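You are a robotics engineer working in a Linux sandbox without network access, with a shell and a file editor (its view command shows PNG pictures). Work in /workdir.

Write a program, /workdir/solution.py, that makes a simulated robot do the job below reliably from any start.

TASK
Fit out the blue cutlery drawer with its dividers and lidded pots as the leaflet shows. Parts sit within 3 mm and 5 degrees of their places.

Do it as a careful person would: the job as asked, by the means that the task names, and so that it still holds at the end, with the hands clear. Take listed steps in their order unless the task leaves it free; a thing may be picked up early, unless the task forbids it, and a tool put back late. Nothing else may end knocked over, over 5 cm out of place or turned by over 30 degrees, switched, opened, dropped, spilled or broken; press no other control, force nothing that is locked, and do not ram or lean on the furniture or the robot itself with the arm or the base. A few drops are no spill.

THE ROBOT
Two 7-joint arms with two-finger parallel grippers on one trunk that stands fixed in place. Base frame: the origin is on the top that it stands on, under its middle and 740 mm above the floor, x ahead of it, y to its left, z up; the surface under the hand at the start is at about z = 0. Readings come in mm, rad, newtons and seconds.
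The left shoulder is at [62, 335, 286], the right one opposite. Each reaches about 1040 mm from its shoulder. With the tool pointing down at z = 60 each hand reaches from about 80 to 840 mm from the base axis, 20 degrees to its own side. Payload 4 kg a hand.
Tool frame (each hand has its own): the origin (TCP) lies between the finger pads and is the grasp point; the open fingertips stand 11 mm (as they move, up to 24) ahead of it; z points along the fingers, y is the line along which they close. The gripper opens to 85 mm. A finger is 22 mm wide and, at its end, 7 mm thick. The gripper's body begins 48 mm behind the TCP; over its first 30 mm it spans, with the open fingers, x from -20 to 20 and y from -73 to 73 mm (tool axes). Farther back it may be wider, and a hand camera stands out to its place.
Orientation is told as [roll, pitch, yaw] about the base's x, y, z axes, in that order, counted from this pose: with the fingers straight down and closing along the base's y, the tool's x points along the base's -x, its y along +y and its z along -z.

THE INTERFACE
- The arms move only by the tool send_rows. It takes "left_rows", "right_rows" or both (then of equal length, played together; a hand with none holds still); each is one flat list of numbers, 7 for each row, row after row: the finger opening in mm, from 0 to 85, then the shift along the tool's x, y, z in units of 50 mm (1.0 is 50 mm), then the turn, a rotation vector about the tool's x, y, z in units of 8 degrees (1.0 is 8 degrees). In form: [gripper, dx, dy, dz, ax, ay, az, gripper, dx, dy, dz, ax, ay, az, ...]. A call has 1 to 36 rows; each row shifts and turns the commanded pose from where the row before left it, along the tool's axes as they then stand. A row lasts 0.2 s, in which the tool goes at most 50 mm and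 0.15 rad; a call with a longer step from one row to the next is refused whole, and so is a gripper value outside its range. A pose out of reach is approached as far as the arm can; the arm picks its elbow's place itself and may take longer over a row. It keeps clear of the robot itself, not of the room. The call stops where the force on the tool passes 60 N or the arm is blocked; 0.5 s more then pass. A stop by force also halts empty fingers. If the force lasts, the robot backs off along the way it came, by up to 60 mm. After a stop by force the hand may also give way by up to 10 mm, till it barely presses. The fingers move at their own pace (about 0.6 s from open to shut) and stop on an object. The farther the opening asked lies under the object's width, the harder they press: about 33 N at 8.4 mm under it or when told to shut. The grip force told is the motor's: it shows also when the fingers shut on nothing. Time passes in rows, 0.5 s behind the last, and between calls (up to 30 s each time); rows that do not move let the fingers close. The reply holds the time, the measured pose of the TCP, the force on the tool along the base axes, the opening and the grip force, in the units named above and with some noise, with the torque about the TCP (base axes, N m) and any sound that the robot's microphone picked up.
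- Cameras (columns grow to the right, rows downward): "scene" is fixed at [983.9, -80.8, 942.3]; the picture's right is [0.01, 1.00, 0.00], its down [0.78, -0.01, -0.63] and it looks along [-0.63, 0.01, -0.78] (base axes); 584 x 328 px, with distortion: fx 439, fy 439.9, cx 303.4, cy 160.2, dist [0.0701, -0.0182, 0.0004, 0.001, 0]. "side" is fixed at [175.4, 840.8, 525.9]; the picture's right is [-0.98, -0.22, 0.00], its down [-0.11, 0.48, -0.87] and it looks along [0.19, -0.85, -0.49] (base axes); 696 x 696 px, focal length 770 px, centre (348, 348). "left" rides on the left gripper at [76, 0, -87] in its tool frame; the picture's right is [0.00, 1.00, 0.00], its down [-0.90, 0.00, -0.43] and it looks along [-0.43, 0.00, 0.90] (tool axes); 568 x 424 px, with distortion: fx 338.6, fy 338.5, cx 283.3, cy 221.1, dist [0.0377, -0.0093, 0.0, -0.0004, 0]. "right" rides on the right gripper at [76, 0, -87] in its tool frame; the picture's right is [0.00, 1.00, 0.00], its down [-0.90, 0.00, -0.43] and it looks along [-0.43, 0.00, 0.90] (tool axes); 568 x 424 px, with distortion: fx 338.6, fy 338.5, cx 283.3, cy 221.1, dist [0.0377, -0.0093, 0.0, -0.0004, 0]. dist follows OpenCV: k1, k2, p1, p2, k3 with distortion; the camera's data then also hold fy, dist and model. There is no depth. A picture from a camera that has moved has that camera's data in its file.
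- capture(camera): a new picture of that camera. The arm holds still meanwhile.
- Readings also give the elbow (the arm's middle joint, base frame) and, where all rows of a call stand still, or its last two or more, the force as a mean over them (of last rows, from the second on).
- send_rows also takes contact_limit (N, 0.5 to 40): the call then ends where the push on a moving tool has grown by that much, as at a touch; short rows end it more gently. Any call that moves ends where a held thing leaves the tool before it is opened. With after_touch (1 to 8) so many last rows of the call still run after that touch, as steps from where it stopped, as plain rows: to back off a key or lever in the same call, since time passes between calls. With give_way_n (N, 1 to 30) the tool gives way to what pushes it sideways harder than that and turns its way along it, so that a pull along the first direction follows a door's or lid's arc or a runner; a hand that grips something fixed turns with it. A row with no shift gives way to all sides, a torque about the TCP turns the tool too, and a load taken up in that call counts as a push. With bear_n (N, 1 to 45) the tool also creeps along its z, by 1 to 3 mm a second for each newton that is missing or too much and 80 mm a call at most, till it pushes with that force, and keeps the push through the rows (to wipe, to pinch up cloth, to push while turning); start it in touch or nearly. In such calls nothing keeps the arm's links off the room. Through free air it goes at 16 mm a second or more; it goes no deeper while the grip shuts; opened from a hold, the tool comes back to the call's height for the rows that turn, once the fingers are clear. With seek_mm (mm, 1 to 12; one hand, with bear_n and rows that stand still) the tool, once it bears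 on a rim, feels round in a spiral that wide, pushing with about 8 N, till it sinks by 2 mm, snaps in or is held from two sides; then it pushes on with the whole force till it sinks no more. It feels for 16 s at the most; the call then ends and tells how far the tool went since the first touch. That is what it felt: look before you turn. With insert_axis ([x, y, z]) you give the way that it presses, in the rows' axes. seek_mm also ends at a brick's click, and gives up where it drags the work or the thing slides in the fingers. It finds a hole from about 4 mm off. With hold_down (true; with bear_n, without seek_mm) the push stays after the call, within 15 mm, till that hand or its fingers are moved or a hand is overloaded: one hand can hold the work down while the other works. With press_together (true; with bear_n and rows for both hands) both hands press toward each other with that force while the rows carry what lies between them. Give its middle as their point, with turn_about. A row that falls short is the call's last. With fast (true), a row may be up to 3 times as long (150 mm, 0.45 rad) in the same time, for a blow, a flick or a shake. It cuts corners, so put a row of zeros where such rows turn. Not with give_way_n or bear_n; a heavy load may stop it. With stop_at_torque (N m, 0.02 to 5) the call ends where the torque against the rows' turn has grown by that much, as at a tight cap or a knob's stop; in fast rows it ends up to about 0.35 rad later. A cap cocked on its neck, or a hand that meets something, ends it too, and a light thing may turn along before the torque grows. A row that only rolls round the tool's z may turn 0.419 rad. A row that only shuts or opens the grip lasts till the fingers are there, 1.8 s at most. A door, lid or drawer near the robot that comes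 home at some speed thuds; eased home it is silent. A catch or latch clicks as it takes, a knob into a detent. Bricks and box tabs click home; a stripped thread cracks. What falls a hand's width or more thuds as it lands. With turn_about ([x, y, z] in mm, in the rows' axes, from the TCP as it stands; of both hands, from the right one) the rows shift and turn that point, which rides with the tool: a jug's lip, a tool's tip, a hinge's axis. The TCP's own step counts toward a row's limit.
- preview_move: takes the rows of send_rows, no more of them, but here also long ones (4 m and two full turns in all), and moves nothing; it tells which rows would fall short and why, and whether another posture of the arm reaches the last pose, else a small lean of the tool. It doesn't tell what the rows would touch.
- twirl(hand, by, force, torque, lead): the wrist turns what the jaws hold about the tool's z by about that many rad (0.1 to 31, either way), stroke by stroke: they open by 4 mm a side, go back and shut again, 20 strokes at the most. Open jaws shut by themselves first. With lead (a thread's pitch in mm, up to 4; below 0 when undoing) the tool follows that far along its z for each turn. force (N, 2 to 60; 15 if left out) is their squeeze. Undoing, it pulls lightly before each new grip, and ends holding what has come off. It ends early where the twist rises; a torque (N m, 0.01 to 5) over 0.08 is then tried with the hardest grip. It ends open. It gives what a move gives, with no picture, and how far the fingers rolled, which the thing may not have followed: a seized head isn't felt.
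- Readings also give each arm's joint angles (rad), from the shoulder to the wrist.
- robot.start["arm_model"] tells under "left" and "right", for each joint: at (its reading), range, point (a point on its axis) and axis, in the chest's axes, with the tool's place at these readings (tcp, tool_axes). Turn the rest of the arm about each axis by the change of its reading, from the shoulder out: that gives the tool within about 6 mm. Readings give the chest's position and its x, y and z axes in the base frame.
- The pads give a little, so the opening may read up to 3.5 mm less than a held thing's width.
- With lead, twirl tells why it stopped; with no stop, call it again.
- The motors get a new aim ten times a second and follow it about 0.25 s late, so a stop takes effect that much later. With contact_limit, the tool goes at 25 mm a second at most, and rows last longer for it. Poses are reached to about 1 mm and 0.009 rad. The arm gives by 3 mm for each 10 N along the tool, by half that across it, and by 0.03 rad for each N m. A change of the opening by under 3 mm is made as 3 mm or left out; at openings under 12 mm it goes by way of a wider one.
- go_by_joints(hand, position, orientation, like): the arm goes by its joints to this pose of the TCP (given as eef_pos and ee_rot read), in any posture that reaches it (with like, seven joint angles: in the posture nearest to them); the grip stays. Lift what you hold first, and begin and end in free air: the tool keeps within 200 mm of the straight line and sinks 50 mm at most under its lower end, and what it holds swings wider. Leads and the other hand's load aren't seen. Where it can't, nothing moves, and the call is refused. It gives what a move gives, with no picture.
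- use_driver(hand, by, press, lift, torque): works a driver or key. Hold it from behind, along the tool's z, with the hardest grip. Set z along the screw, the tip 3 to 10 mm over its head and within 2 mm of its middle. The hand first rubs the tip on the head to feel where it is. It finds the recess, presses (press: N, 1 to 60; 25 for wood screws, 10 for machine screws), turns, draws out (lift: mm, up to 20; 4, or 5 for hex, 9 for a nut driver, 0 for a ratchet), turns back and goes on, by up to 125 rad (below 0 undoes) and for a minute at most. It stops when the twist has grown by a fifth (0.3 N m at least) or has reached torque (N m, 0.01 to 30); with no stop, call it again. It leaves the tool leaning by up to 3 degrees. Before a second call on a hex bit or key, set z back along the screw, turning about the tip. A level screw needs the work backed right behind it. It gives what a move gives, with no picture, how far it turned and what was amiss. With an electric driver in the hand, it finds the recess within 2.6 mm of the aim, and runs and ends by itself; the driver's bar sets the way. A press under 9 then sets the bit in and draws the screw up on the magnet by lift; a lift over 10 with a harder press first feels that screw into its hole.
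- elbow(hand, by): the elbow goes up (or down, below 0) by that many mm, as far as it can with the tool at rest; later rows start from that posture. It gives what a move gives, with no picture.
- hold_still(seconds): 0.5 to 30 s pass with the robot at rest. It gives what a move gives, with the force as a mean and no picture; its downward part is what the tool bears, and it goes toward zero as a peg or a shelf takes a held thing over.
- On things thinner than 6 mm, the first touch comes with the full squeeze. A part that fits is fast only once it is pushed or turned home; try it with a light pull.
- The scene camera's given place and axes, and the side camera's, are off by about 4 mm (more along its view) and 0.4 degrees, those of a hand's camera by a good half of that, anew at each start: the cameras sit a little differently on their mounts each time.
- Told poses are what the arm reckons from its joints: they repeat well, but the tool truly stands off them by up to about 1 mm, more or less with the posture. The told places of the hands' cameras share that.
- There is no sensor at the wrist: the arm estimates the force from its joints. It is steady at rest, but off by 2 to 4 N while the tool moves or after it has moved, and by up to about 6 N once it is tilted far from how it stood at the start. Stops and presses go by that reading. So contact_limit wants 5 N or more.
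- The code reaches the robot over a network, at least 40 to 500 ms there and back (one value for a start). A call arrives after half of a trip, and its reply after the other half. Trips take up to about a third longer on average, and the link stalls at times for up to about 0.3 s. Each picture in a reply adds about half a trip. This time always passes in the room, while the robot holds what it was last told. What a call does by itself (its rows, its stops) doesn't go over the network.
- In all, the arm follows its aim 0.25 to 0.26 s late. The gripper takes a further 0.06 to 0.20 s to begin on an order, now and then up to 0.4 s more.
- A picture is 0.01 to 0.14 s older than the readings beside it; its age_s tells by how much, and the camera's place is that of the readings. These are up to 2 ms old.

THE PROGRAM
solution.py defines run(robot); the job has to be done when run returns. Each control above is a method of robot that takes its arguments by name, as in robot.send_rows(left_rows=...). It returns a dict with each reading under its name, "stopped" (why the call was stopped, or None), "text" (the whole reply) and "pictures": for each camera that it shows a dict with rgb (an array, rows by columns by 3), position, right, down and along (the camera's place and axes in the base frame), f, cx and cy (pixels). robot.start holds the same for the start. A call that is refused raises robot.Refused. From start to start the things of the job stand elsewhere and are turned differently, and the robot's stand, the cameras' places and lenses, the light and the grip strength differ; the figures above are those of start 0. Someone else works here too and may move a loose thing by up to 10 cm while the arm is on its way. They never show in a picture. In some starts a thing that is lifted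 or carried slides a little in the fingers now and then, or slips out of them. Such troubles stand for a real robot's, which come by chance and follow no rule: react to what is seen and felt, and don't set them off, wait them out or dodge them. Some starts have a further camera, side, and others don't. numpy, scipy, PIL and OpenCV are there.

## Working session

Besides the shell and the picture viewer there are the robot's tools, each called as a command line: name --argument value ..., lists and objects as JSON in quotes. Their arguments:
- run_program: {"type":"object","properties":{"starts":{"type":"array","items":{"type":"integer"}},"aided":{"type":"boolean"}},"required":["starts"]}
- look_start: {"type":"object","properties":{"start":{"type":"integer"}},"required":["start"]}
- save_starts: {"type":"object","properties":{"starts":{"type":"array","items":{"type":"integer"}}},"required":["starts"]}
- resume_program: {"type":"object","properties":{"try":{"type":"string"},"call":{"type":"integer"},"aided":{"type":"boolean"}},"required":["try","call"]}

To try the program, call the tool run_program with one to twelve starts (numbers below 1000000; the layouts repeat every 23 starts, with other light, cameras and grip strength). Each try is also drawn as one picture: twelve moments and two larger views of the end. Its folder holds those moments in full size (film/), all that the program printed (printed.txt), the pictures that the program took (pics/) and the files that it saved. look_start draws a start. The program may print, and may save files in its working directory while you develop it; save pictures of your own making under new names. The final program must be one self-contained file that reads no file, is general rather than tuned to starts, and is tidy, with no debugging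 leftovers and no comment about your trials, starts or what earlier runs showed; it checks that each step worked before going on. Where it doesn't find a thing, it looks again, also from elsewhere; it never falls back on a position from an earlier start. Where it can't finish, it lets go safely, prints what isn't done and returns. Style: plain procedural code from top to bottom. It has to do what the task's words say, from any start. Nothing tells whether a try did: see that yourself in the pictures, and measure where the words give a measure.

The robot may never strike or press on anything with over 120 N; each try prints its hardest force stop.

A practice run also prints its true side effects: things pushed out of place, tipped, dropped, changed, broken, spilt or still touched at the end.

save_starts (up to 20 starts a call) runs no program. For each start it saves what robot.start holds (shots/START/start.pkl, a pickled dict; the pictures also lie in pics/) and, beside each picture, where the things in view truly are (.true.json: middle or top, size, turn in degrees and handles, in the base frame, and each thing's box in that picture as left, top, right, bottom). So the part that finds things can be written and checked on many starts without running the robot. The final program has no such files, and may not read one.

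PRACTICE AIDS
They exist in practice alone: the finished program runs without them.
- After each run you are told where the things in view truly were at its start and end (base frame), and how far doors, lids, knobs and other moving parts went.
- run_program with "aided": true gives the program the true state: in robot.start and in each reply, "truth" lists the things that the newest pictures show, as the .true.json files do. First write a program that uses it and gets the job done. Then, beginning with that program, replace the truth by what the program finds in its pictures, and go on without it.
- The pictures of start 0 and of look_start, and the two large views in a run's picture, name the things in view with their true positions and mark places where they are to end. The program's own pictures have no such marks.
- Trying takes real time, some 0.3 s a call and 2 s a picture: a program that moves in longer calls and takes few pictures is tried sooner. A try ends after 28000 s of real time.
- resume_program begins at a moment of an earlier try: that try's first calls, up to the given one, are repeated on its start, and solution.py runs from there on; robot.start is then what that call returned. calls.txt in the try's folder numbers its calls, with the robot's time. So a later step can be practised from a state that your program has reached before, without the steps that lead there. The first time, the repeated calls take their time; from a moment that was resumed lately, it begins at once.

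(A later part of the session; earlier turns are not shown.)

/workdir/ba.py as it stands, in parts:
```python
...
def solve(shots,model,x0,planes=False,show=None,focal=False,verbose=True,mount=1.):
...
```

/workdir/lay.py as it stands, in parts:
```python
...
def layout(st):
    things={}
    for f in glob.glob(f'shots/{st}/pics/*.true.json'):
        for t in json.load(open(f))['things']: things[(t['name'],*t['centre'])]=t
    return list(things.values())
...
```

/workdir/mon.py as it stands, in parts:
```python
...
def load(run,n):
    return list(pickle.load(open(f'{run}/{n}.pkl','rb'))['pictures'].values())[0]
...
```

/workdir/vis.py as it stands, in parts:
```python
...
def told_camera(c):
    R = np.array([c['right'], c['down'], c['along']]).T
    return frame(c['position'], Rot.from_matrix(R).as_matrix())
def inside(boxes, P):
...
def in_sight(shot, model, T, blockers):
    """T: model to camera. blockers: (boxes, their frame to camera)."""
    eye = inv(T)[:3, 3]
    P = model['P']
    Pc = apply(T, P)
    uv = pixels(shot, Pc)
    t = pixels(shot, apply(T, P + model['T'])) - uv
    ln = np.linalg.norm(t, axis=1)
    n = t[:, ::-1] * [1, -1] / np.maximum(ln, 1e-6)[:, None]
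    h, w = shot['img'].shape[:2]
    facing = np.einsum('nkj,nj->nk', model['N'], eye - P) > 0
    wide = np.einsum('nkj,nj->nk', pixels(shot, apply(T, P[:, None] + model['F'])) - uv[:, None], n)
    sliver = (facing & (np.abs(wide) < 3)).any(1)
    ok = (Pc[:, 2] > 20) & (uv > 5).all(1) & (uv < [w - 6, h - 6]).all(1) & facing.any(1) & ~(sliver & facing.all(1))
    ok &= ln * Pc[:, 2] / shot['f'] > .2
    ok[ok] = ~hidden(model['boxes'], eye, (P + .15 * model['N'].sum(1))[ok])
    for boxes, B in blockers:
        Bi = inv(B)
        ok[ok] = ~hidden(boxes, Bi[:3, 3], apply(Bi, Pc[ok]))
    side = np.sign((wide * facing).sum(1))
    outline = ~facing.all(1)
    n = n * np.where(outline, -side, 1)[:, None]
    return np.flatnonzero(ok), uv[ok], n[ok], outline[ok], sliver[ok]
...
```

```bash
mkdir -p /workdir/src; cd /workdir/src; cat > a_head.py <<'E'
"""Fit out the cutlery drawer with its dividers and lidded pots, as the leaflet shows.

Every thing is found by fitting a model of its edges to the pictures of the hand cameras.
Lengths are in mm, angles in rad unless said otherwise, and poses are 4 x 4 matrices in the
base frame. The drawer's frame lies on the table under the middle of its inside, with x
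toward the blue front. A part's frame lies in the middle of its underside, with x along it.
"""
import itertools

import cv2
import numpy as np
from numpy.linalg import inv, norm
from scipy.spatial.transform import Rotation

# ------------------------------------------------------------------ the kit and the leaflet

FLOOR, WALL_TOP, DIVIDER_TOP, POT_TOP = 8., 57.3, 53., 72.

DRAWER_BOXES = [[(-146.5, 146.5), (-145.5, 145.5), (0, FLOOR)], [(146.5, 164), (-173, 173), (0, 79.5)]]
for side in (-1, 1):
    DRAWER_BOXES.append([(side * 138.5, side * 146.5), (-145.5, 145.5), (FLOOR, WALL_TOP)])
    DRAWER_BOXES.append([(-138.5, 138.5), (side * 137.5, side * 145.5), (FLOOR, WALL_TOP)])
    for span in ((-137.5, -74), (-64, -5), (5, 64), (74, 137.5)):
        DRAWER_BOXES.append([(side * 134.5, side * 138.5), span, (FLOOR, WALL_TOP)])
    for span in ((-134.5, -75), (-65, 40), (50, 134.5)):
        DRAWER_BOXES.append([span, (side * 133.5, side * 137.5), (FLOOR, WALL_TOP)])

BOARD = (-4.5, 4.5)
SQUARE = (-28.5, 28.5)

# boxes: the shape. top: height of the outline that is searched for. turns: how many ways
# round it is the same. width, opening, tips: the jaws' gap on it, their gap on the way to
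# it, and the height that the fingertips go down to.
KINDS = {
    'drawer': dict(boxes=DRAWER_BOXES, top=WALL_TOP, turns=1),
    'cross divider': dict(
        boxes=[[(-137, 137), BOARD, (0, 22.5)]]
        + [[span, BOARD, (22.5, 45)] for span in ((-137, -74), (-64, -5), (5, 64), (74, 137))],
        top=45, turns=2, width=9, opening=30, tips=17),
    'long divider': dict(
        boxes=[[span, BOARD, (0, 45)] for span in ((-138, -75), (-65, 40), (50, 138))]
        + [[(-75, -65), BOARD, (22.5, 45)], [(40, 50), (-2, 2), (0, 45)]],
        top=45, turns=1, width=9, opening=30, tips=19),
    'short divider': dict(
        boxes=[[(-32, 32), BOARD, (0, 45)]],
        top=45, turns=2, width=9, opening=30, tips=19),
    'pot': dict(
        boxes=[[SQUARE, SQUARE, (0, 4)]]
        + [[SQUARE, span, (4, 64)] for span in ((-28.5, -24.5), (24.5, 28.5))]
        + [[span, SQUARE, (4, 64)] for span in ((-28.5, -24.5), (24.5, 28.5))],
        top=64, turns=4, width=57, opening=78, tips=52),
    'lid': dict(
        boxes=[[SQUARE, SQUARE, (5, 10)]],
        unmarked=[[(-8, 8), (-8, 8), (10, 26)], [(-23.5, 23.5), (-23.5, 23.5), (0, 5)]],
        top=10, turns=4, width=16, opening=40, tips=12.5),
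}

# The leaflet's steps: the kind, its places (x, y, turn in degrees) in the drawer, the height
# of its underside when it is home, and the height at which it first meets a rim.
STEPS = [
    ('cross divider', [(-70, 0, 90)], FLOOR, WALL_TOP),
    ('long divider', [(0, -69, 0), (0, 0, 0), (0, 69, 0)], FLOOR, WALL_TOP),
    ('short divider', [(45, 34.5, 90), (45, 103.5, 90)], FLOOR, WALL_TOP),
    ('pot', [(-104.5, -103.5, 0), (-104.5, -34.5, 0)], FLOOR, WALL_TOP),
    ('lid', [(-104.5, -103.5, 0), (-104.5, -34.5, 0)], POT_TOP - 5, POT_TOP),
]

HANDS = ('left', 'right')
FINGERS_DOWN = np.diag([-1., 1., -1.])

state = {}      # the robot, its latest readings, and what each hand is doing
things = []     # every thing that has been found: kind, model, pose


class Trouble(Exception):
    """A step did not work."""


# ------------------------------------------------------------------ poses

def spin(vector):
    return cv2.Rodrigues(np.asarray(vector, float))[0]


def frame(place=(0, 0, 0), axes=np.eye(3)):
    pose = np.eye(4)
    pose[:3, :3], pose[:3, 3] = axes, place
    return pose


def nudge(six):
    return frame(six[:3], spin(six[3:]))


def flat(x, y, turn=0., z=0.):
    return frame((x, y, z), spin((0, 0, turn)))


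def raised(pose, by):
    return frame((0, 0, by)) @ pose


def at_height(pose, z):
    return raised(pose, z - pose[2, 3])


def apply(pose, points):
    return np.asarray(points, float) @ pose[:3, :3].T + pose[:3, 3]


def turn_between(a, b):
    """The rotation vector from pose a to pose b, in a's axes."""
    return Rotation.from_matrix(a[:3, :3].T @ b[:3, :3]).as_rotvec()


def distance(a, b):
    return norm(a[:3, 3] - b[:3, 3])


def heading(pose):
    return np.arctan2(pose[1, 0], pose[0, 0])


def tool_pose(x, y, z, turn=0., lean=0.):
    """Fingers down and the camera toward +x, then leaned to raise the camera and turned (degrees)."""
    axes = spin((0, 0, np.radians(turn) + np.pi)) @ spin((0, np.radians(lean), 0)) @ FINGERS_DOWN
    return frame((x, y, z), axes)


def same_poses(thing, pose):
    """All poses in which the thing looks as it does in this one."""
    turns = KINDS[thing['kind']]['turns']
    return [pose @ flat(0, 0, 2 * np.pi * k / turns) for k in range(turns)]


def nearest_twin(thing, pose, like):
    return min(same_poses(thing, pose), key=lambda twin: norm(turn_between(twin, like)))


E
cat > b_model.py <<'E'
# ------------------------------------------------------------------ models made of boxes

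def inside(boxes, points):
    return ((points[:, None] > boxes[:, :, 0]) & (points[:, None] < boxes[:, :, 1])).all(2).any(1)


def face_width(boxes, point, normal, across):
    """How far the face with this normal runs on from a point on its edge."""
    steps = np.arange(.25, 40, .5)
    on_face = point + steps[:, None] * across
    runs = inside(boxes, on_face - .1 * normal) & ~inside(boxes, on_face + .1 * normal)
    return steps[np.argmin(np.append(runs[:-1], False))]


def edge_model(kind):
    """Points along the edges of a kind's boxes, each with its two faces' normals and extents."""
    boxes = np.sort(np.array(KINDS[kind]['boxes'], float), 2)
    whole = np.sort(np.array(KINDS[kind]['boxes'] + KINDS[kind].get('unmarked', []), float), 2)
    spacing = 6 if kind == 'drawer' else 3
    unit, rows, shares = np.eye(3), [], []
    quarters = list(itertools.product((-1, 1), (-1, 1)))
    for k in range(3):
        i, j = (k + 1) % 3, (k + 2) % 3
        stations = np.arange(boxes[:, k].min() + .25, boxes[:, k].max(), .5)
        for a, b in itertools.product(np.unique(boxes[:, i]), np.unique(boxes[:, j])):
            line = stations[:, None] * unit[k] + a * unit[i] + b * unit[j]
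            filled = np.array([inside(boxes, line + .1 * (p * unit[i] + q * unit[j])) for p, q in quarters]).T
            for run in np.split(np.arange(len(line)), np.flatnonzero((filled[1:] != filled[:-1]).any(1)) + 1):
                pattern = filled[run[0]]
                if pattern.sum() % 2 == 0:
                    continue
                outward = -1 if pattern.sum() == 1 else 1
                p, q = quarters[np.argmax(pattern == (outward < 0))]
                n1, n2 = outward * p * unit[i], outward * q * unit[j]
                middle, length = line[run].mean(0), len(run) / 2
                f1 = outward * n2 * face_width(boxes, middle, n1, outward * n2)
                f2 = outward * n1 * face_width(boxes, middle, n2, outward * n1)
                count = max(1, int(length / spacing))
                for along in (np.arange(count) - (count - 1) / 2) * spacing:
                    rows.append([middle + along * unit[k], unit[k], n1, n2, f1, f2])
                    shares.append(count ** -.5)
    rows = np.array(rows)
    return dict(boxes=whole, points=rows[:, 0], along=rows[:, 1], normals=rows[:, 2:4], faces=rows[:, 4:6],
                shares=np.array(shares))


MODELS = {kind: edge_model(kind) for kind in KINDS}


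def tip_ahead(gap):
    """How far the fingertips stand ahead of the TCP at this opening."""
    return np.sqrt(57 ** 2 - (gap / 2 - 6) ** 2) - 32.7


def finger_boxes(gap):
    tip, half = tip_ahead(gap), gap / 2
    one = np.array([[(-11, 11), (half, half + 7), (tip - 14, tip)],
                    [(-11, 11), (half, half + 15), (tip - 38, tip - 14)],
                    [(-19, 19), (half - 1, half + 22), (tip - 75, tip - 37)],
                    [(-16, 16), (half + 12, min(half + 55, 75)), (-90, tip - 46)]])
    other = one.copy()
    other[:, 1] = -one[:, 1, ::-1]
    return np.vstack([one, other])


def hidden(boxes, eye, points):
    """Which of the points the boxes hide from the eye."""
    rays = (points - eye)[:, None]
    rays = np.where(np.abs(rays) < 1e-9, 1e-9, rays)
    low, high = (boxes[:, :, 0] - eye) / rays, (boxes[:, :, 1] - eye) / rays
    enter, leave = np.minimum(low, high).max(2), np.maximum(low, high).min(2)
    return ((enter < leave) & (enter < 1) & (leave > 0)).any(1)


E
cat > c_vision.py <<'E'
# ------------------------------------------------------------------ seeing

def make_shot(hand, picture, tool, gap):
    axes = np.array([picture['right'], picture['down'], picture['along']]).T
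    image = picture['rgb'].astype(np.float32)
    soft = cv2.GaussianBlur(image, (0, 0), 1.)
    warmth = (soft[..., 0] - soft[..., 2]) / (soft.sum(2) + 30)
    return dict(picture, hand=hand, tool=tool, image=image, warmth=warmth - np.percentile(warmth, 35),
                eye=frame(picture['position'], Rotation.from_matrix(axes).as_matrix()),
                fingers=finger_boxes(gap) + [-1.5, 1.5])


def camera(shot):
    """Where the camera truly was: its told pose, put right by the error of its mount."""
    return shot['eye'] @ state['mount'][shot['hand']]


def pixels(shot, points):
    """Where points given in the camera's frame fall in its picture."""
    depth = np.maximum(points[..., 2], 1.)
    x, y = np.clip(points[..., 0] / depth, -1.5, 1.5), np.clip(points[..., 1] / depth, -1.5, 1.5)
    k1, k2, p1, p2, k3 = shot.get('dist', np.zeros(5))
    r = x * x + y * y
    swell = 1 + r * (k1 + r * (k2 + r * k3))
    x, y = x * swell + 2 * p1 * x * y + p2 * (r + 2 * x * x), y * swell + p1 * (r + 2 * y * y) + 2 * p2 * x * y
    return np.stack([shot['cx'] + shot['f'] * x, shot['cy'] + shot.get('fy', shot['f']) * y], -1)


def in_picture(shot, spots, margin=5):
    height, width = shot['warmth'].shape
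    return (spots > margin).all(-1) & (spots < [width - 1 - margin, height - 1 - margin]).all(-1)


def sample(image, spots):
    spots = spots.astype(np.float32)
    return cv2.remap(image, spots[..., 0], spots[..., 1], cv2.INTER_LINEAR, borderMode=cv2.BORDER_REPLICATE)


def edges_in_sight(shot, thing, view):
    """The thing's edge points that the picture shows, when view is its pose in the camera's frame.

    Gives their numbers, their normals in the picture, whether they lie on the thing's outline,
    and whether another edge runs so close that the two blur into one.
    """
    model = MODELS[thing['kind']]
    points, eye = model['points'], inv(view)[:3, 3]
    ahead = apply(view, points)
    spots = pixels(shot, ahead)
    along = pixels(shot, apply(view, points + model['along'])) - spots
    scale = norm(along, axis=1)
    normals = along[:, ::-1] * [1, -1] / np.maximum(scale, 1e-6)[:, None]
    facing = np.einsum('nkj,nj->nk', model['normals'], eye - points) > 0
    far_sides = pixels(shot, apply(view, points[:, None] + model['faces'])) - spots[:, None]
    widths = np.einsum('nkj,nj->nk', far_sides, normals)
    blurred, outline = (facing & (np.abs(widths) < 3)).any(1), ~facing.all(1)
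    seen = (ahead[:, 2] > 20) & in_picture(shot, spots) & facing.any(1) & (outline | ~blurred)
    seen &= scale * ahead[:, 2] / shot['f'] > .25
    seen[seen] = ~hidden(model['boxes'], eye, (points + .15 * model['normals'].sum(1))[seen])
    screens = [(MODELS[other['kind']]['boxes'] + [-.5, .5], other['pose']) for other in things if other is not thing]
    for boxes, pose in screens + [(shot['fingers'], shot['tool'])]:
        local = inv(pose) @ camera(shot)
        seen[seen] = ~hidden(boxes, local[:3, 3], apply(local, ahead[seen]))
    normals *= np.where(outline, -np.sign((widths * facing).sum(1)), 1)[:, None]
    return np.flatnonzero(seen), normals[seen], outline[seen], blurred[seen]


def edge_offsets(shot, spots, normals, reach):
    """How far along each normal the clearest near edge lies (px), and how clear it is (0 to 1)."""
    steps = np.arange(-np.ceil(reach) - 2, np.ceil(reach) + 2.01, .5)
    across = spots[:, None] + steps[None, :, None] * normals[:, None]
    along = (normals[:, ::-1] * [1, -1])[:, None]
    profile = sum(sample(shot['image'], across + k * along) for k in range(-2, 3)) / 5
    slope = norm(profile[:, 4:] + profile[:, 3:-1] - profile[:, 1:-3] - profile[:, :-4], axis=2) / 3
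    steps = steps[2:-2]
    peaks = (slope[:, 1:-1] >= slope[:, :-2]) & (slope[:, 1:-1] > slope[:, 2:])
    merit = peaks * slope[:, 1:-1] * np.exp(-(steps[1:-1] / reach) ** 2)
    rows, best = np.arange(len(spots)), merit.argmax(1) + 1
    before, peak, after = slope[rows, best - 1], slope[rows, best], slope[rows, best + 1]
    offsets = steps[best] + .25 * (before - after) / np.minimum(before - 2 * peak + after, -1e-6)
    found = merit.max(1) > 0
    return offsets * found, np.clip(peak / 10, 0, 1) ** 2 * found


def fit(shots, thing, spread, pivot=None, capture=3., mount_spread=(0,) * 6):
    """Fit the thing's edges to the pictures, starting from its pose.

    spread tells how unsure that pose is along and about the pivot's axes (the thing's own, if
    none is given); capture is how far off an edge may be. With mount_spread, the error of the
    camera's mount is fitted too. Gives the pose, and how far the mount must be put right.
    """
    points = MODELS[thing['kind']]['points']
    pivot = thing['pose'] if pivot is None else pivot
    rest = inv(pivot) @ thing['pose']
    spread = np.array([*spread, *mount_spread], float)
    free = np.flatnonzero(spread)
    x = np.zeros(12)

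    def view(shot, x):
        change = x * spread
        return inv(camera(shot) @ nudge(change[6:])) @ pivot @ nudge(change[:6]) @ rest

    for share in (1, .7, .45, .3, 0, 0):
        errors, slopes, weights, limits = [], [], [], []
        for shot in shots:
            numbers, normals, outline, blurred = edges_in_sight(shot, thing, view(shot, x))
            if len(numbers) < 6:
                continue
            ahead = apply(view(shot, x), points[numbers])
            spots = pixels(shot, ahead)
            reach = np.clip(share * capture * shot['f'] / np.median(ahead[:, 2]), 2, 30)
            offsets, clear = edge_offsets(shot, spots, normals, reach)
            moved = [pixels(shot, apply(view(shot, x + 1e-3 * np.eye(12)[k]), points[numbers])) for k in free]
            slopes.append(((np.array(moved) - spots) * normals).sum(2).T / 1e-3)
            errors.append(-offsets)
            weights.append(clear * np.where(blurred, .2, 1) * np.where(outline | (share < .5), 1, .1))
            limits.append(np.full(len(numbers), reach / 3))
        if not errors:
            break
        errors, slopes, weights, limits = map(np.concatenate, (errors, slopes, weights, limits))
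        step = np.zeros(len(free))
        for slack in (3, 2, 1, 1, 1, 1):
            trust = weights / (1 + ((errors + slopes @ step) / (slack * limits)) ** 2) ** 2 / .25
            step = -np.linalg.solve(slopes.T * trust @ slopes + np.eye(len(free)), slopes.T * trust @ errors + x[free])
        x[free] += step
    return pivot @ nudge((x * spread)[:6]) @ rest, nudge((x * spread)[6:])


def likeness(shot, thing):
    """How well the picture bears the thing out (0 to 1), or None if it hardly shows its place."""
    model = MODELS[thing['kind']]
    view = inv(camera(shot)) @ thing['pose']
    numbers, normals, outline, blurred = edges_in_sight(shot, thing, view)
    if outline.sum() < 20:
        return None
    spots = pixels(shot, apply(view, model['points'][numbers]))
    offsets, clear = edge_offsets(shot, spots, normals, 3)
    hits = np.minimum(3 * clear, 1) * np.exp(-(offsets / np.where(blurred, 2, 1.3)) ** 4)
    weights = model['shares'][numbers] * np.where(outline, 1, .3)
    wooden = sample(shot['warmth'], (spots - 2 * normals)[None, outline]) > .02
    return np.average(hits, weights=weights) * min(1, wooden.mean() / .6)


def overall_likeness(shots, thing):
    """The mean likeness in the two pictures that show the thing best."""
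    values = sorted(value for value in (likeness(shot, thing) for shot in shots) if value is not None)
    return np.mean(values[-2:]) if values else 0.


def outline_spots(shots, kind, area, count):
    """Likely poses of a kind within an area (x0, x1, y0, y1).

    The pictures are laid onto the level of the kind's top, where its outline has its true shape.
    """
    model, top = MODELS[kind], KINDS[kind]['top']
    cell = 3. if kind == 'drawer' else 2.
    chosen = (model['points'][:, 2] == top) & (model['normals'][:, :, 2].sum(1) == 1)
    points, along = model['points'][chosen], model['along'][chosen]
    inward = model['faces'][chosen].sum(1) * [1, 1, 0]
    rim = points + 2 * inward / np.maximum(norm(inward, axis=1), 1e-6)[:, None]
    radius = int(norm(points[:, :2], axis=1).max() / cell) + 2
    xs, ys = (np.arange(low - radius * cell, high + radius * cell, cell) for low, high in (area[:2], area[2:]))
    level = np.stack(np.broadcast_arrays(xs[:, None], ys, top), -1)
    layers, views = np.zeros((3, len(xs), len(ys)), np.float32), 0
    for shot in shots:
        spots = pixels(shot, apply(inv(camera(shot)), level))
        local = inv(shot['tool'])
        screened = hidden(shot['fingers'], apply(local, camera(shot)[:3, 3]), apply(local, level[::4, ::4].reshape(-1, 3)))
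        screened = screened.reshape(level[::4, ::4].shape[:2]).repeat(4, 0).repeat(4, 1)[:len(xs), :len(ys)]
        valid = in_picture(shot, spots) & ~screened
        laid = cv2.GaussianBlur(sample(cv2.GaussianBlur(shot['image'], (0, 0), .8), spots), (0, 0), .6)
        dx, dy = cv2.Sobel(laid, cv2.CV_32F, 0, 1) / 8, cv2.Sobel(laid, cv2.CV_32F, 1, 0) / 8
        power = (dx * dx + dy * dy).sum(2) + 12 ** 2
        layers += valid * np.array([(dy * dy - dx * dx).sum(2) / power, -2 * (dx * dy).sum(2) / power,
                                    np.clip(sample(shot['warmth'], spots) / .04, 0, 1)])
        views = views + valid
    layers /= np.maximum(views, 1).astype(np.float32)
    best, best_turn = np.zeros(layers.shape[1:]), np.zeros(layers.shape[1:])
    for turn in np.arange(0, 2 * np.pi / max(KINDS[kind]['turns'], 2), min(.08, 1.6 / radius)):
        angles = 2 * (np.arctan2(along[:, 1], along[:, 0]) + turn)
        sums = []
        for layer, where, values in zip(layers, (points, points, rim), (np.cos(angles), np.sin(angles), 1)):
            kernel = np.zeros((2 * radius + 1,) * 2, np.float32)
            np.add.at(kernel, tuple(np.rint(apply(flat(0, 0, turn), where)[:, :2] / cell + radius).astype(int).T), values)
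            sums.append(cv2.filter2D(layer, -1, kernel / len(points), borderType=cv2.BORDER_CONSTANT))
        score = (sums[0] + sums[1]) * sums[2]
        best_turn[score > best] = turn
        best = np.maximum(best, score)
    best[:radius] = best[-radius:] = best[:, :radius] = best[:, -radius:] = 0
    poses = []
    while len(poses) < count and best.max() > .1:
        i, j = np.unravel_index(best.argmax(), best.shape)
        poses.append(flat(xs[i], ys[j], best_turn[i, j]))
        best[np.hypot(xs[:, None] - xs[i], ys - ys[j]) < 12] = 0
    return poses


E
cd /workdir; cat > t4.py <<'E'
import sys,pickle,time
exec(''.join(open('src/'+f).read() for f in ['a_head.py','b_model.py','c_vision.py']))
from lay import layout
np.set_printoptions(precision=2,suppress=True,linewidth=200)
print({k:len(m['points']) for k,m in MODELS.items()})
NOM=frame([76,0,-87],Rotation.from_matrix(np.array([[0,1,0],[-.9032,0,-.4294],[-.4294,0,.9032]]).T).as_matrix())
def get(st,h,k):
    c=pickle.load(open(f'runs/009_start{st}/{h}{k}.pkl','rb'))['pictures'][h]
    s=make_shot(h,c,None,85);s['tool']=s['eye']@inv(NOM);return s
NAME={'pot':'beech pot','lid':'walnut lid'}
for st in (0,2,3,5):
    state['mount']={h:np.eye(4) for h in HANDS};things.clear();L=layout(st)
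    t0=time.time();s=get(st,'left',12)
    for p in outline_spots([s],'drawer',(200,500,-250,200),3):
      for tw in (0,np.pi/2,np.pi,-np.pi/2):
        t=dict(kind='drawer',pose=p@flat(0,0,tw));t['pose'],m=fit([s],t,(8,8,8,.01,.01,.05),capture=8)
        print('drawer',p[:2,3],round(heading(p),3),t['pose'][:3,3],round(heading(t['pose']),3),round(likeness(s,t),2))
        t['q']=likeness(s,t)
        if not things or t['q']>things[0]['q']: things[:]=[t]
    print(time.time()-t0)
    for h in HANDS:
        S=[get(st,h,k) for k in (12,3,1,8,10)];d=things[0];d['pose']=flat(*d['pose'][:2,3],heading(d['pose']))
        d['pose'],state['mount'][h]=fit(S,d,(10,10,.3,.001,.001,.03),capture=9,mount_spread=(3,3,5,.007,.007,.007))
        print(h,d['pose'][:3,3],state['mount'][h][:3,3],[round(likeness(s,d),2) for s in S])
    for kind in list(KINDS)[1:]:
        t0=time.time()
        S=[get(st,'left',k) for k in (13,15)] if kind in('cross divider','long divider') else [get(st,'right',k) for k in (13,14,15)]
        area=(150,500,150,550) if S[0]['hand']=='left' else (-60,680,-680,-150)
        for p in outline_spots(S,kind,area,6):
          for tw in (0,np.pi)[:2 if kind=='long divider' else 1]:
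            t=dict(kind=kind,pose=p@flat(0,0,tw));t['pose'],m=fit(S,t,(4,4,.5,.003,.003,.06))
            e=min((norm(t['pose'][:2,3]-q['centre'][:2]) for q in L if q['name']==NAME.get(kind,kind)))
            print('  ',kind,p[:2,3],t['pose'][:3,3],round(heading(t['pose']),2),'err',round(e,1),'q',round(overall_likeness(S,t),2),[None if likeness(s,t) is None else round(float(likeness(s,t)),2) for s in S],'TRUE' if e<4 else '')
        print(time.time()-t0)
E
python3 t4.py 2>&1 | sed 's/np.float[0-9]*//g' | head -120
```

```text
{'drawer': 1327, 'cross divider': 552, 'long divider': 604, 'short divider': 156, 'pot': 444, 'lid': 156}
Traceback (most recent call last):
  File "/workdir/t4.py", line 14, in <module>
    for p in outline_spots([s],'drawer',(200,500,-250,200),3):
             ~~~~~~~~~~~~~^^^^^^^^^^^^^^^^^^^^^^^^^^^^^^^^^^^
  File "<string>", line 373, in outline_spots
ValueError: zero-size array to reduction operation maximum which has no identity
```

```bash
cd /workdir; sed -i "s/chosen = (model\['points'\]\[:, 2\] == top)/chosen = np.isclose(model['points'][:, 2], top)/" src/c_vision.py; python3 t4.py 2>&1 | sed 's/np.float[0-9]*//g' | head -120
```

```text
{'drawer': 1327, 'cross divider': 552, 'long divider': 604, 'short divider': 156, 'pot': 444, 'lid': 156}
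drawer [341. -49.] 0.0 [342.05 -47.84   2.69] 0.004 0.87
drawer [341. -49.] 0.0 [339.5  -46.48  -7.09] 1.581 0.17
drawer [341. -49.] 0.0 [342.72 -47.79   3.3 ] -3.137 0.53
drawer [341. -49.] 0.0 [341.2  -46.22  -4.5 ] -1.587 0.18
drawer [341. -37.] 0.0 [343.83 -41.07 -16.84] -0.016 0.55
drawer [341. -37.] 0.0 [338.71 -39.18  -4.03] 1.576 0.21
drawer [341. -37.] 0.0 [341.69 -39.99 -20.62] -3.134 0.18
drawer [341. -37.] 0.0 [339.69 -42.77  -8.2 ] -1.564 0.33
drawer [341. -61.] 0.0 [340.98 -54.27  -1.28] 0.019 0.45
drawer [341. -61.] 0.0 [341.23 -56.91   3.25] 1.563 0.23
drawer [341. -61.] 0.0 [342.6  -57.27  -1.27] -3.139 0.16
drawer [341. -61.] 0.0 [340.31 -60.12 -10.66] -1.565 0.18
1.9498586654663086
left [340.58 -50.57   0.17] [1.02 1.33 2.25] [(0.86), (0.88), (0.88), (0.83), (0.72)]
right [340.65 -50.29   0.63] [-1.09  3.64  1.24] [(0.89), (0.89), (0.9), (0.81), (0.69)]
   cross divider [362. 350.] [362.22 350.    -0.92] -3.14 err 45.1 q 0.71 [0.77, 0.65] 
   cross divider [360. 394.] [360.86 394.78  -0.33] -3.14 err 0.9 q 0.92 [0.9, 0.93] TRUE
   cross divider [360. 260.] [360.9  259.99   1.1 ] -3.14 err 135.0 q 0.81 [0.79, 0.84] 
   cross divider [362. 306.] [360.95 304.54   1.23] -3.14 err 90.5 q 0.76 [0.81, 0.7] 
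   cross divider [350. 350.] [349.81 350.    -0.88] -0.0 err 46.1 q 0.61 [0.7, 0.53] 
   cross divider [374. 350.] [372.62 349.96  -0.81] 3.14 err 46.8 q 0.61 [0.68, 0.55] 
2.122023820877075
   long divider [360. 350.] [360.69 350.01  -0.87] -0.0 err 0.7 q 0.91 [0.94, 0.87] TRUE
   long divider [360. 350.] [360.7  350.02  -0.84] 3.14 err 0.7 q 0.72 [0.81, 0.63] TRUE
   long divider [360. 306.] [360.56 304.6    1.13] 0.0 err 0.7 q 0.9 [0.98, 0.83] TRUE
   long divider [360. 306.] [359.89 304.54   1.34] -3.14 err 0.5 q 0.75 [0.83, 0.68] TRUE
   long divider [360. 260.] [360.31 259.79   0.84] 0.0 err 0.4 q 0.93 [0.94, 0.93] TRUE
   long divider [360. 260.] [360.12 259.79   0.89] -3.14 err 0.2 q 0.81 [0.75, 0.88] TRUE
   long divider [372. 350.] [371.19 350.09  -0.97] -0.0 err 11.2 q 0.66 [0.78, 0.54] 
   long divider [372. 350.] [374.06 350.05  -0.93] 3.14 err 14.1 q 0.61 [0.7, 0.51] 
   long divider [348. 350.] [350.45 349.96  -0.73] 0.0 err 9.6 q 0.65 [0.77, 0.53] 
   long divider [348. 350.] [346.39 350.03  -0.85] -3.14 err 13.6 q 0.61 [0.75, 0.48] 
   long divider [372. 306.] [370.67 304.58   1.35] 0.0 err 10.7 q 0.69 [0.78, 0.6] 
   long divider [372. 306.] [368.72 304.51   1.47] -3.14 err 8.7 q 0.7 [0.79, 0.6] 
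2.521160125732422
   short divider [ 322. -350.] [ 320.56 -350.51   -0.89] 1.58 err 0.8 q 0.86 [0.81, 0.86, 0.86] TRUE
   short divider [ 272. -350.] [ 270.49 -350.68   -1.3 ] 1.57 err 0.8 q 0.84 [0.85, 0.84, 0.8] TRUE
   short divider [ 382. -502.] [ 384.68 -502.6     0.68] 3.02 err 165.7 q 0.45 [0.45, 0.44, 0.37] 
   short divider [ 598. -188.] [ 596.2  -189.44   -0.06] 1.25 err 319.5 q 0.42 [0.42, None, None] 
   short divider [ 414. -476.] [ 415.35 -477.82   -0.07] 1.46 err 159.5 q 0.4 [0.47, 0.33, 0.12] 
   short divider [ 420. -600.] [ 418.53 -602.19    0.34] 1.66 err 270.8 q 0.48 [0.41, 0.52, 0.45] 
1.003235101699829
   pot [ 388. -476.] [ 387.91 -475.1    -0.52] 1.45 err 1.4 q 0.93 [0.93, 0.85, 0.94] TRUE
   pot [ 394. -602.] [ 394.16 -602.21   -0.61] 0.09 err 1.7 q 0.91 [0.85, 0.9, 0.92] TRUE
   pot [ 394. -590.] [ 393.26 -592.43   -0.49] 0.09 err 8.6 q 0.57 [0.55, 0.59, 0.47] 
   pot [ 390. -464.] [ 389.1  -464.67   -1.07] 1.44 err 9.6 q 0.57 [0.59, 0.54, 0.31] 
   pot [ 582. -320.] [ 583.62 -320.86   -0.09] 0.14 err 249.2 q 0.44 [0.44, None, None] 
   pot [ 302. -362.] [ 302.7  -363.19   -0.41] 0.05 err 139.2 q 0.36 [0.39, 0.3, 0.32] 
0.8340651988983154
   lid [ 386. -474.] [ 385.28 -474.42    0.05] 1.44 err 131.4 q 0.55 [0.5, 0.51, 0.6] 
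   lid [ 390. -612.] [ 390.13 -611.98    0.21] 0.09 err 265.8 q 0.56 [0.57, 0.43, 0.54] 
   lid [ 280. -350.] [ 279.78 -350.46   -0.45] 0.0 err 104.5 q 0.7 [0.66, 0.51, 0.73] 
   lid [ 292. -350.] [ 290.32 -350.51   -0.44] 0.0 err 94.0 q 0.7 [0.76, 0.62, 0.64] 
   lid [ 500. -370.] [ 499.98 -371.85    0.07] 0.05 err 3.5 q 0.82 [0.92, 0.73, None] TRUE
   lid [ 606. -304.] [ 605.24 -302.57    0.05] 0.2 err 126.1 q 0.61 [0.61, None, None] 
0.6892189979553223
drawer [344. -52.] 0.0 [343.26 -51.98  -2.43] -0.002 0.86
drawer [344. -52.] 0.0 [342.76 -51.16  -2.7 ] 1.563 0.47
drawer [344. -52.] 0.0 [346.42 -51.1    2.41] 3.141 0.49
drawer [344. -52.] 0.0 [341.75 -51.79  -3.58] -1.58 0.56
drawer [344. -40.] 0.0 [343.82 -45.72  -2.94] -0.013 0.5
drawer [344. -40.] 0.0 [343.44 -40.09  -1.08] 1.57 0.47
drawer [344. -40.] 0.0 [342.52 -42.28  -3.86] -3.139 0.27
drawer [344. -40.] 0.0 [343.82 -41.3    0.29] -1.571 0.39
drawer [344. -64.] 0.0 [342.63 -60.48  -4.84] -0.002 0.4
drawer [344. -64.] 0.0 [343.22 -60.38  -1.38] 1.569 0.36
drawer [344. -64.] 0.0 [343.3  -60.89  -2.92] 3.136 0.31
drawer [344. -64.] 0.0 [340.11 -65.76  -9.34] -1.573 0.33
2.057231903076172
left [340.39 -49.01   0.23] [-2.41  1.43 -2.22] [(0.87), (0.89), (0.86), (0.79), (0.71)]
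right [340.91 -49.99  -0.09] [1.72 2.79 0.89] [(0.9), (0.9), (0.92), (0.83), (0.74)]
   cross divider [360. 396.] [360.76 396.2   -0.64] 3.14 err 1.4 q 0.91 [0.89, 0.93] TRUE
   cross divider [360. 306.] [360.56 305.84   0.94] 3.14 err 89.2 q 0.76 [0.79, 0.72] 
   cross divider [362. 262.] [360.76 261.38   1.  ] 3.14 err 133.6 q 0.79 [0.76, 0.83] 
   cross divider [360. 350.] [359.62 351.56  -1.37] 3.14 err 43.4 q 0.76 [0.82, 0.71] 
   cross divider [372. 306.] [370.16 305.82   1.  ] 3.14 err 89.8 q 0.66 [0.71, 0.61] 
   cross divider [348. 306.] [346.36 305.81   1.1 ] 3.14 err 90.2 q 0.64 [0.69, 0.6] 
2.145669460296631
   long divider [360. 352.] [360.71 351.54  -1.29] -0.0 err 1.7 q 0.93 [0.98, 0.88] TRUE
   long divider [360. 352.] [360.67 351.54  -1.28] 3.14 err 1.7 q 0.75 [0.83, 0.68] TRUE
   long divider [360. 306.] [360.45 305.9    0.83] -0.0 err 1.0 q 0.9 [0.98, 0.82] TRUE
   long divider [360. 306.] [360.92 305.91   0.81] 3.14 err 1.3 q 0.76 [0.85, 0.67] TRUE
   long divider [360. 262.] [360.38 261.24   1.59] 0.0 err 1.3 q 0.91 [0.9, 0.92] TRUE
   long divider [360. 262.] [360.14 261.26   1.61] -3.14 err 1.3 q 0.78 [0.74, 0.82] TRUE
   long divider [372. 352.] [370.95 351.57  -1.32] -0.0 err 11.1 q 0.72 [0.82, 0.61] 
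   long divider [372. 352.] [373.95 351.6   -1.39] 3.14 err 14.0 q 0.66 [0.75, 0.56] 
   long divider [372. 306.] [370.28 305.85   1.08] -0.0 err 10.3 q 0.73 [0.8, 0.66] 
   long divider [372. 306.] [372.79 305.78   1.2 ] -3.14 err 12.8 q 0.66 [0.73, 0.58] 
   long divider [348. 306.] [350.5  305.81   1.1 ] 3.14 err 9.5 q 0.68 [0.78, 0.58] 
   long divider [348. 306.] [350.4  305.78   1.2 ] -0.0 err 9.6 q 0.73 [0.8, 0.66] 
2.495399236679077
   short divider [ 322. -350.] [ 320.88 -349.75   -0.84] 1.57 err 0.9 q 0.9 [0.87, 0.86, 0.93] TRUE
   short divider [ 272. -350.] [ 270.84 -349.75   -1.17] 1.57 err 0.9 q 0.88 [0.89, 0.88, 0.8] TRUE
   short divider [ 476. -494.] [ 477.36 -493.97    0.19] 0.23 err 213.3 q 0.4 [0.32, 0.49, None] 
   short divider [ 446. -354.] [ 443.4  -356.24   -0.32] 0.86 err 123.6 q 0.54 [0.64, 0.45, 0.29] 
   short divider [ 470. -440.] [ 473.05 -440.78    0.99] 0.14 err 178.0 q 0.65 [0.53, 0.77, None] 
   short divider [ 500. -462.] [ 498.08 -460.35   -0.  ] 1.67 err 209.5 q 0.35 [0.53, 0.17, None] 
0.9686977863311768
   pot [ 428. -336.] [ 428.28 -335.88   -1.38] 0.87 err 1.3 q 0.94 [0.88, 0.96, 0.91] TRUE
   pot [ 472. -466.] [ 472.57 -465.3    -0.46] 0.12 err 1.7 q 0.99 [1.0, 0.85, 0.99] TRUE
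   pot [ 472. -454.] [ 471.54 -456.16   -0.28] 0.12 err 9.9 q 0.61 [0.71, 0.39, 0.52] 
   pot [ 302. -360.] [ 301.12 -361.01    0.69] -0.01 err 128.3 q 0.36 [0.35, 0.3, 0.37] 
   pot [ 226. -170.] [ 227.87 -170.3    -0.2 ] 1.46 err 259.1 q 0.4 [0.13, 0.38, 0.41] 
   pot [ 460. -174.] [ 458.15 -172.73   -0.  ] 0.01 err 166.2 q 0.33 [0.24, 0.43, None] 
0.8833837509155273
   lid [ 474. -470.] [ 472.27 -470.8    -0.23] 0.12 err 113.6 q 0.57 [0.54, 0.6, None] 
   lid [ 280. -350.] [ 280.25 -349.7    -0.7 ] 0.01 err 106.2 q 0.67 [0.66, 0.55, 0.68] 
   lid [ 292. -350.] [ 290.04 -349.6    -0.56] -0.01 err 115.3 q 0.68 [0.66, 0.69, 0.6] 
   lid [ 424. -332.] [ 424.79 -333.26   -0.34] 0.86 err 179.7 q 0.63 [0.47, 0.79, 0.47] 
   lid [ 364. -502.] [ 363.68 -502.2    -0.71] -0.02 err 0.7 q 0.92 [0.93, 0.9, 0.86] TRUE
   lid [ 182. -312.] [ 182.88 -312.78   -0.53] 0.48 err 2.0 q 0.81 [0.81, 0.8, 0.81] TRUE
0.6841239929199219
drawer [293.   2.] 0.0 [293.75   1.04   2.71] -0.005 0.9
drawer [293.   2.] 0.0 [293.48   2.77  -2.46] 1.566 0.27
drawer [293.   2.] 0.0 [293.91   1.39   2.51] 3.137 0.0
drawer [293.   2.] 0.0 [293.96  -0.28   4.58] -1.576 0.63
drawer [293. -10.] 0.0 [296.85  -1.49  -4.26] 0.013 0.46
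drawer [293. -10.] 0.0 [293.01  -1.7  -13.52] 1.561 0.22
drawer [293. -10.] 0.0 [294.5   -8.77  -0.33] 3.135 0.19
```

```bash
cd /workdir/src; cat > e_arm.py <<'E'
# ------------------------------------------------------------------ the arms

def call(control, **arguments):
    """Use one of the robot's controls, keep its readings, and tell why it stopped, if it did."""
    reply = getattr(state['robot'], control)(**arguments)
    state['readings'] = reply
    return reply['stopped']


def tool(hand):
    readings = state['readings']
    return frame(readings[hand + '_eef_pos'], Rotation.from_euler('xyz', readings[hand + '_ee_rot']).as_matrix() @ FINGERS_DOWN)


def gap(hand):
    return state['readings'][hand + '_finger_gap']


def shoulder(hand):
    return np.array([*state['arms'][hand]['point'][0][:2], state['chest'][2, 3]])


def chain(hand, angles):
    """The tool's pose, and the joints' points and axes, at these joint angles."""
    arm, moved, points, axes = state['arms'][hand], state['chest'], [], []
    for point, axis, at, angle in zip(np.array(arm['point']), np.array(arm['axis']), arm['at'], angles):
        points.append(apply(moved, point))
        axes.append(moved[:3, :3] @ axis)
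        turned = spin(axis / norm(axis) * (angle - at))
        moved = moved @ frame(point - turned @ point, turned)
    return moved @ frame(arm['tcp'], np.array(arm['tool_axes']).T), np.array(points), np.array(axes)


def wrist(pose):
    return apply(pose, (0, 0, -310))


def posture(hand, pose):
    """Joint angles that reach the pose with the elbow up and well within range, or None."""
    out = wrist(pose) - shoulder(hand)
    if not 252 < norm(out) < 715:
        return None
    up, bearing = np.sign(state['arms'][hand]['axis'][0][2]), np.arctan2(out[1], out[0])
    angles = np.array([up * bearing, .6, 0, 1.6, 0, 1, up * ((heading(pose) - bearing + np.pi) % (2 * np.pi) - np.pi)])
    for _ in range(30):
        reached, points, axes = chain(hand, angles)
        error = np.append((pose - reached)[:3, 3] / 300, reached[:3, :3] @ turn_between(reached, pose))
        if norm(error) < 1e-3:
            limits = np.array(state['arms'][hand]['range'])[:, 1] - [.3, .2, .2, .02, 1.4, .15, .3]
            return angles if (np.abs(angles) < limits).all() and angles[5] > .15 else None
        slopes = np.vstack([np.cross(axes, reached[:3, 3] - points).T / 300, axes.T]) * [1, 1, 0, 1, 1, 1, 1]
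        step = slopes.T @ np.linalg.solve(slopes @ slopes.T + 1e-4 * np.eye(6), error)
        angles += step * min(1, .5 / np.abs(step).max())
    return None


def rows_between(start, goal, opening, step):
    """Rows for a straight move in steps of at most this many mm."""
    turn, shift = turn_between(start, goal), (goal - start)[:3, 3]
    count = int(max(1, np.ceil(norm(shift) / step), np.ceil(norm(turn) / .08)))
    return [[opening, *(shift @ start[:3, :3] @ spin(turn * k / count) / count / 50), *(np.degrees(turn) / count / 8)]
            for k in range(count)]


def send(hand, rows, **options):
    for first in range(0, len(rows), 36):
        numbers = [float(number) for row in rows[first:first + 36] for number in row]
        stopped = call('send_rows', **{hand + '_rows': numbers}, **options)
        if stopped:
            return stopped
    return None


def glide(hand, goal, step=25., **options):
    """Move straight to the goal; tells why the move stopped, if it did."""
    return send(hand, rows_between(tool(hand), goal, state['opening'][hand], step), **options)


def settle(hand, goal):
    """Come to the goal as closely as the joints' friction allows."""
    for _ in range(4):
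        if distance(tool(hand), goal) < .35 and norm(turn_between(tool(hand), goal)) < .0025:
            return
        if glide(hand, goal):
            raise Trouble('the hand was stopped')


def jaws(hand, opening):
    state['opening'][hand] = opening
    send(hand, [[opening, 0, 0, 0, 0, 0, 0]])


def rise(hand, height):
    if tool(hand)[2, 3] < height - 5 and glide(hand, at_height(tool(hand), height)):
        raise Trouble('the hand was stopped on its way up')


def swing(hand, goal):
    """Go through free air to a pose, by the joints, with the elbow up."""
    angles = posture(hand, goal)
    if angles is None:
        raise Trouble('a pose is out of reach')
    orientation = Rotation.from_matrix(goal[:3, :3] @ FINGERS_DOWN).as_euler('xyz')
    try:
        stopped = call('go_by_joints', hand=hand, position=goal[:3, 3].tolist(),
                       orientation=orientation.tolist(), like=angles.tolist())
    except state['robot'].Refused as refusal:
        raise Trouble('the arm found no way') from refusal
    if stopped:
        raise Trouble('the hand was stopped on its way')


def park(hand):
    """Take the hand up and out to its own side."""
    if not state['parked'][hand]:
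        rise(hand, TRAVEL_HEIGHT)
        side = np.sign(shoulder(hand)[1])
        swing(hand, tool_pose(*(shoulder(hand)[:2] + [250, side * 220]), 330, side * 40))
        state['parked'][hand] = True


def travel(hand, goal):
    """Go to a pose over everything on the table, with the other hand out of the way."""
    park(HANDS[hand == 'left'])
    state['parked'][hand] = False
    rise(hand, TRAVEL_HEIGHT)
    swing(hand, at_height(goal, max(goal[2, 3], TRAVEL_HEIGHT)))
    if goal[2, 3] < TRAVEL_HEIGHT and glide(hand, goal):
        raise Trouble('the hand was stopped on its way down')


def look(hand):
    picture = state['robot'].capture(camera=hand)['pictures'][hand]
    return make_shot(hand, picture, tool(hand), gap(hand))


def look_from(hand, pose):
    travel(hand, pose)
    send(hand, [[state['opening'][hand], 0, 0, 0, 0, 0, 0]])
    return look(hand)


E
sed -i "s/^FINGERS_DOWN = .*/&\nTRAVEL_HEIGHT = 220./" a_head.py
cat > dev_survey.py <<'E'
import pickle
def run(robot):
    start=robot.start
    state.update(robot=robot, readings=start, arms=start['arm_model'], chest=frame(start['chest position']),
                 mount={h:np.eye(4) for h in HANDS}, opening={h:85 for h in HANDS}, parked={h:False for h in HANDS})
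    t=[t for t in start.get('truth',[]) if t['name']=='cutlery drawer']
    from_layout={}
    out={}
    def snap(name,h,p):
        s=look_from(h,p); out[name]=({k:v for k,v in s.items() if k not in('image','warmth','fingers')},gap(h))
        print(name,state['readings']['clock'],state['readings'][h+'_joint angles'])
    snap('o','left',tool_pose(340,-20,380,0,15))
    s=make_shot('left',out['o'][0],tool('left'),85)
    best=None
    for p in outline_spots([s],'drawer',(200,500,-250,200),2):
      for tw in (0,np.pi/2,np.pi,-np.pi/2):
        t=dict(kind='drawer',pose=p@flat(0,0,tw));t['pose'],m=fit([s],t,(8,8,8,.01,.01,.05),capture=8);t['q']=likeness(s,t) or 0
        if best is None or t['q']>best['q']: best=t
    c=best['pose'][:2,3];print(c,best['q'])
    for h in HANDS:
        sg=1 if h=='left' else -1
        for k,(dx,dy,z,turn,lean) in enumerate([(0,0,300,-90*sg,0),(-60,-60*sg,220,-140*sg,10),(60,-60*sg,220,-45*sg,10),(60,60*sg,220,45*sg,10),(-20,0,330,0,15)]):
            snap(f'c{h}{k}',h,tool_pose(c[0]+dx,c[1]+dy,z,turn,lean))
        if h=='left':
            snap('l0',h,tool_pose(340,330,330,0,12));snap('l1',h,tool_pose(340,300,300,-90,5))
        else:
            snap('r0',h,tool_pose(200,-140,380,55,0));snap('r1',h,tool_pose(470,-330,380,0,15));snap('r2',h,tool_pose(420,-520,380,0,15));snap('r3',h,tool_pose(270,-470,380,-35,0))
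    pickle.dump(out,open('survey.pkl','wb'))
E
cd ..; cat src/{a_head,b_model,c_vision,e_arm,dev_survey}.py > solution.py; cat > t5.py <<'E'
import pickle
exec(open('solution.py').read())
st=pickle.load(open('shots/5/start.pkl','rb'))
state.update(arms=st['arm_model'],chest=frame(st['chest position']))
np.set_printoptions(precision=2,suppress=True,linewidth=200)
for c in [(340,-50),(290,0),(340,-100),(340,0),(290,-50)]:
  for h in HANDS:
    sg=1 if h=='left' else -1
    for k,(dx,dy,z,turn,lean) in enumerate([(0,0,300,-90*sg,0),(-60,-60*sg,220,-140*sg,10),(60,-60*sg,220,-45*sg,10),(60,60*sg,220,45*sg,10),(-20,0,330,0,15)]):
        q=posture(h,tool_pose(c[0]+dx,c[1]+dy,z,turn,lean))
        if q is None or c==(340,-50): print(c,h,k,q)
for h,p in [('left',tool_pose(340,-20,380,0,15)),('left',tool_pose(340,330,330,0,12)),('left',tool_pose(340,300,300,-90,5)),('right',tool_pose(200,-140,380,55,0)),('right',tool_pose(470,-330,380,0,15)),('right',tool_pose(420,-520,380,0,15)),('right',tool_pose(270,-470,380,-35,0)),('right',tool_pose(310,-550,330,-40))]:
    print(h,posture(h,p))
print(tool_pose(0,0,0,0,20))
E
python3 t5.py
```

```text
(340, -50) left 0 [ 0.93  0.4   0.    1.37 -0.    1.37  0.64]
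(340, -50) left 1 [ 1.    0.49  0.    1.52 -0.19  1.12  1.53]
(340, -50) left 2 [ 0.92  0.53  0.    1.44  0.03  0.99 -0.15]
(340, -50) left 3 [ 0.87  0.46  0.    1.57  0.19  1.14 -1.74]
(340, -50) left 4 [ 1.13  0.27  0.    1.5   0.25  1.26 -1.19]
(340, -50) right 0 [ 0.78  0.22  0.    1.63 -0.    1.29  0.79]
(340, -50) right 1 [ 0.86  0.32  0.    1.79 -0.2   1.05  1.69]
(340, -50) right 2 [ 0.78  0.37  0.    1.71 -0.    0.89  0.  ]
(340, -50) right 3 [ 0.7   0.31  0.    1.8   0.2   1.02 -1.59]
(340, -50) right 4 [ 1.    0.07  0.    1.75  0.24  1.19 -1.07]
left [ 1.05  0.21  0.    1.41  0.23  1.39 -1.08]
left [-0.01 -0.22  0.    2.   -0.    1.16  0.01]
left [ 0.01 -0.04  0.    1.93 -0.09  1.25  1.59]
right [ 0.93 -0.19  0.    1.79 -0.    1.54  0.03]
right [-0.    0.04  0.    1.62 -0.    1.22  0.  ]
right [-0.6   0.06  0.    1.6  -0.15  1.27  0.63]
right [-0.59 -0.15  0.    1.76 -0.    1.53 -0.02]
right [-0.73  0.06  0.    1.72 -0.    1.36  0.03]
[[ 0.94 -0.    0.34  0.  ]
 [-0.   -1.   -0.    0.  ]
 [ 0.34  0.   -0.94  0.  ]
 [ 0.    0.    0.    1.  ]]
```

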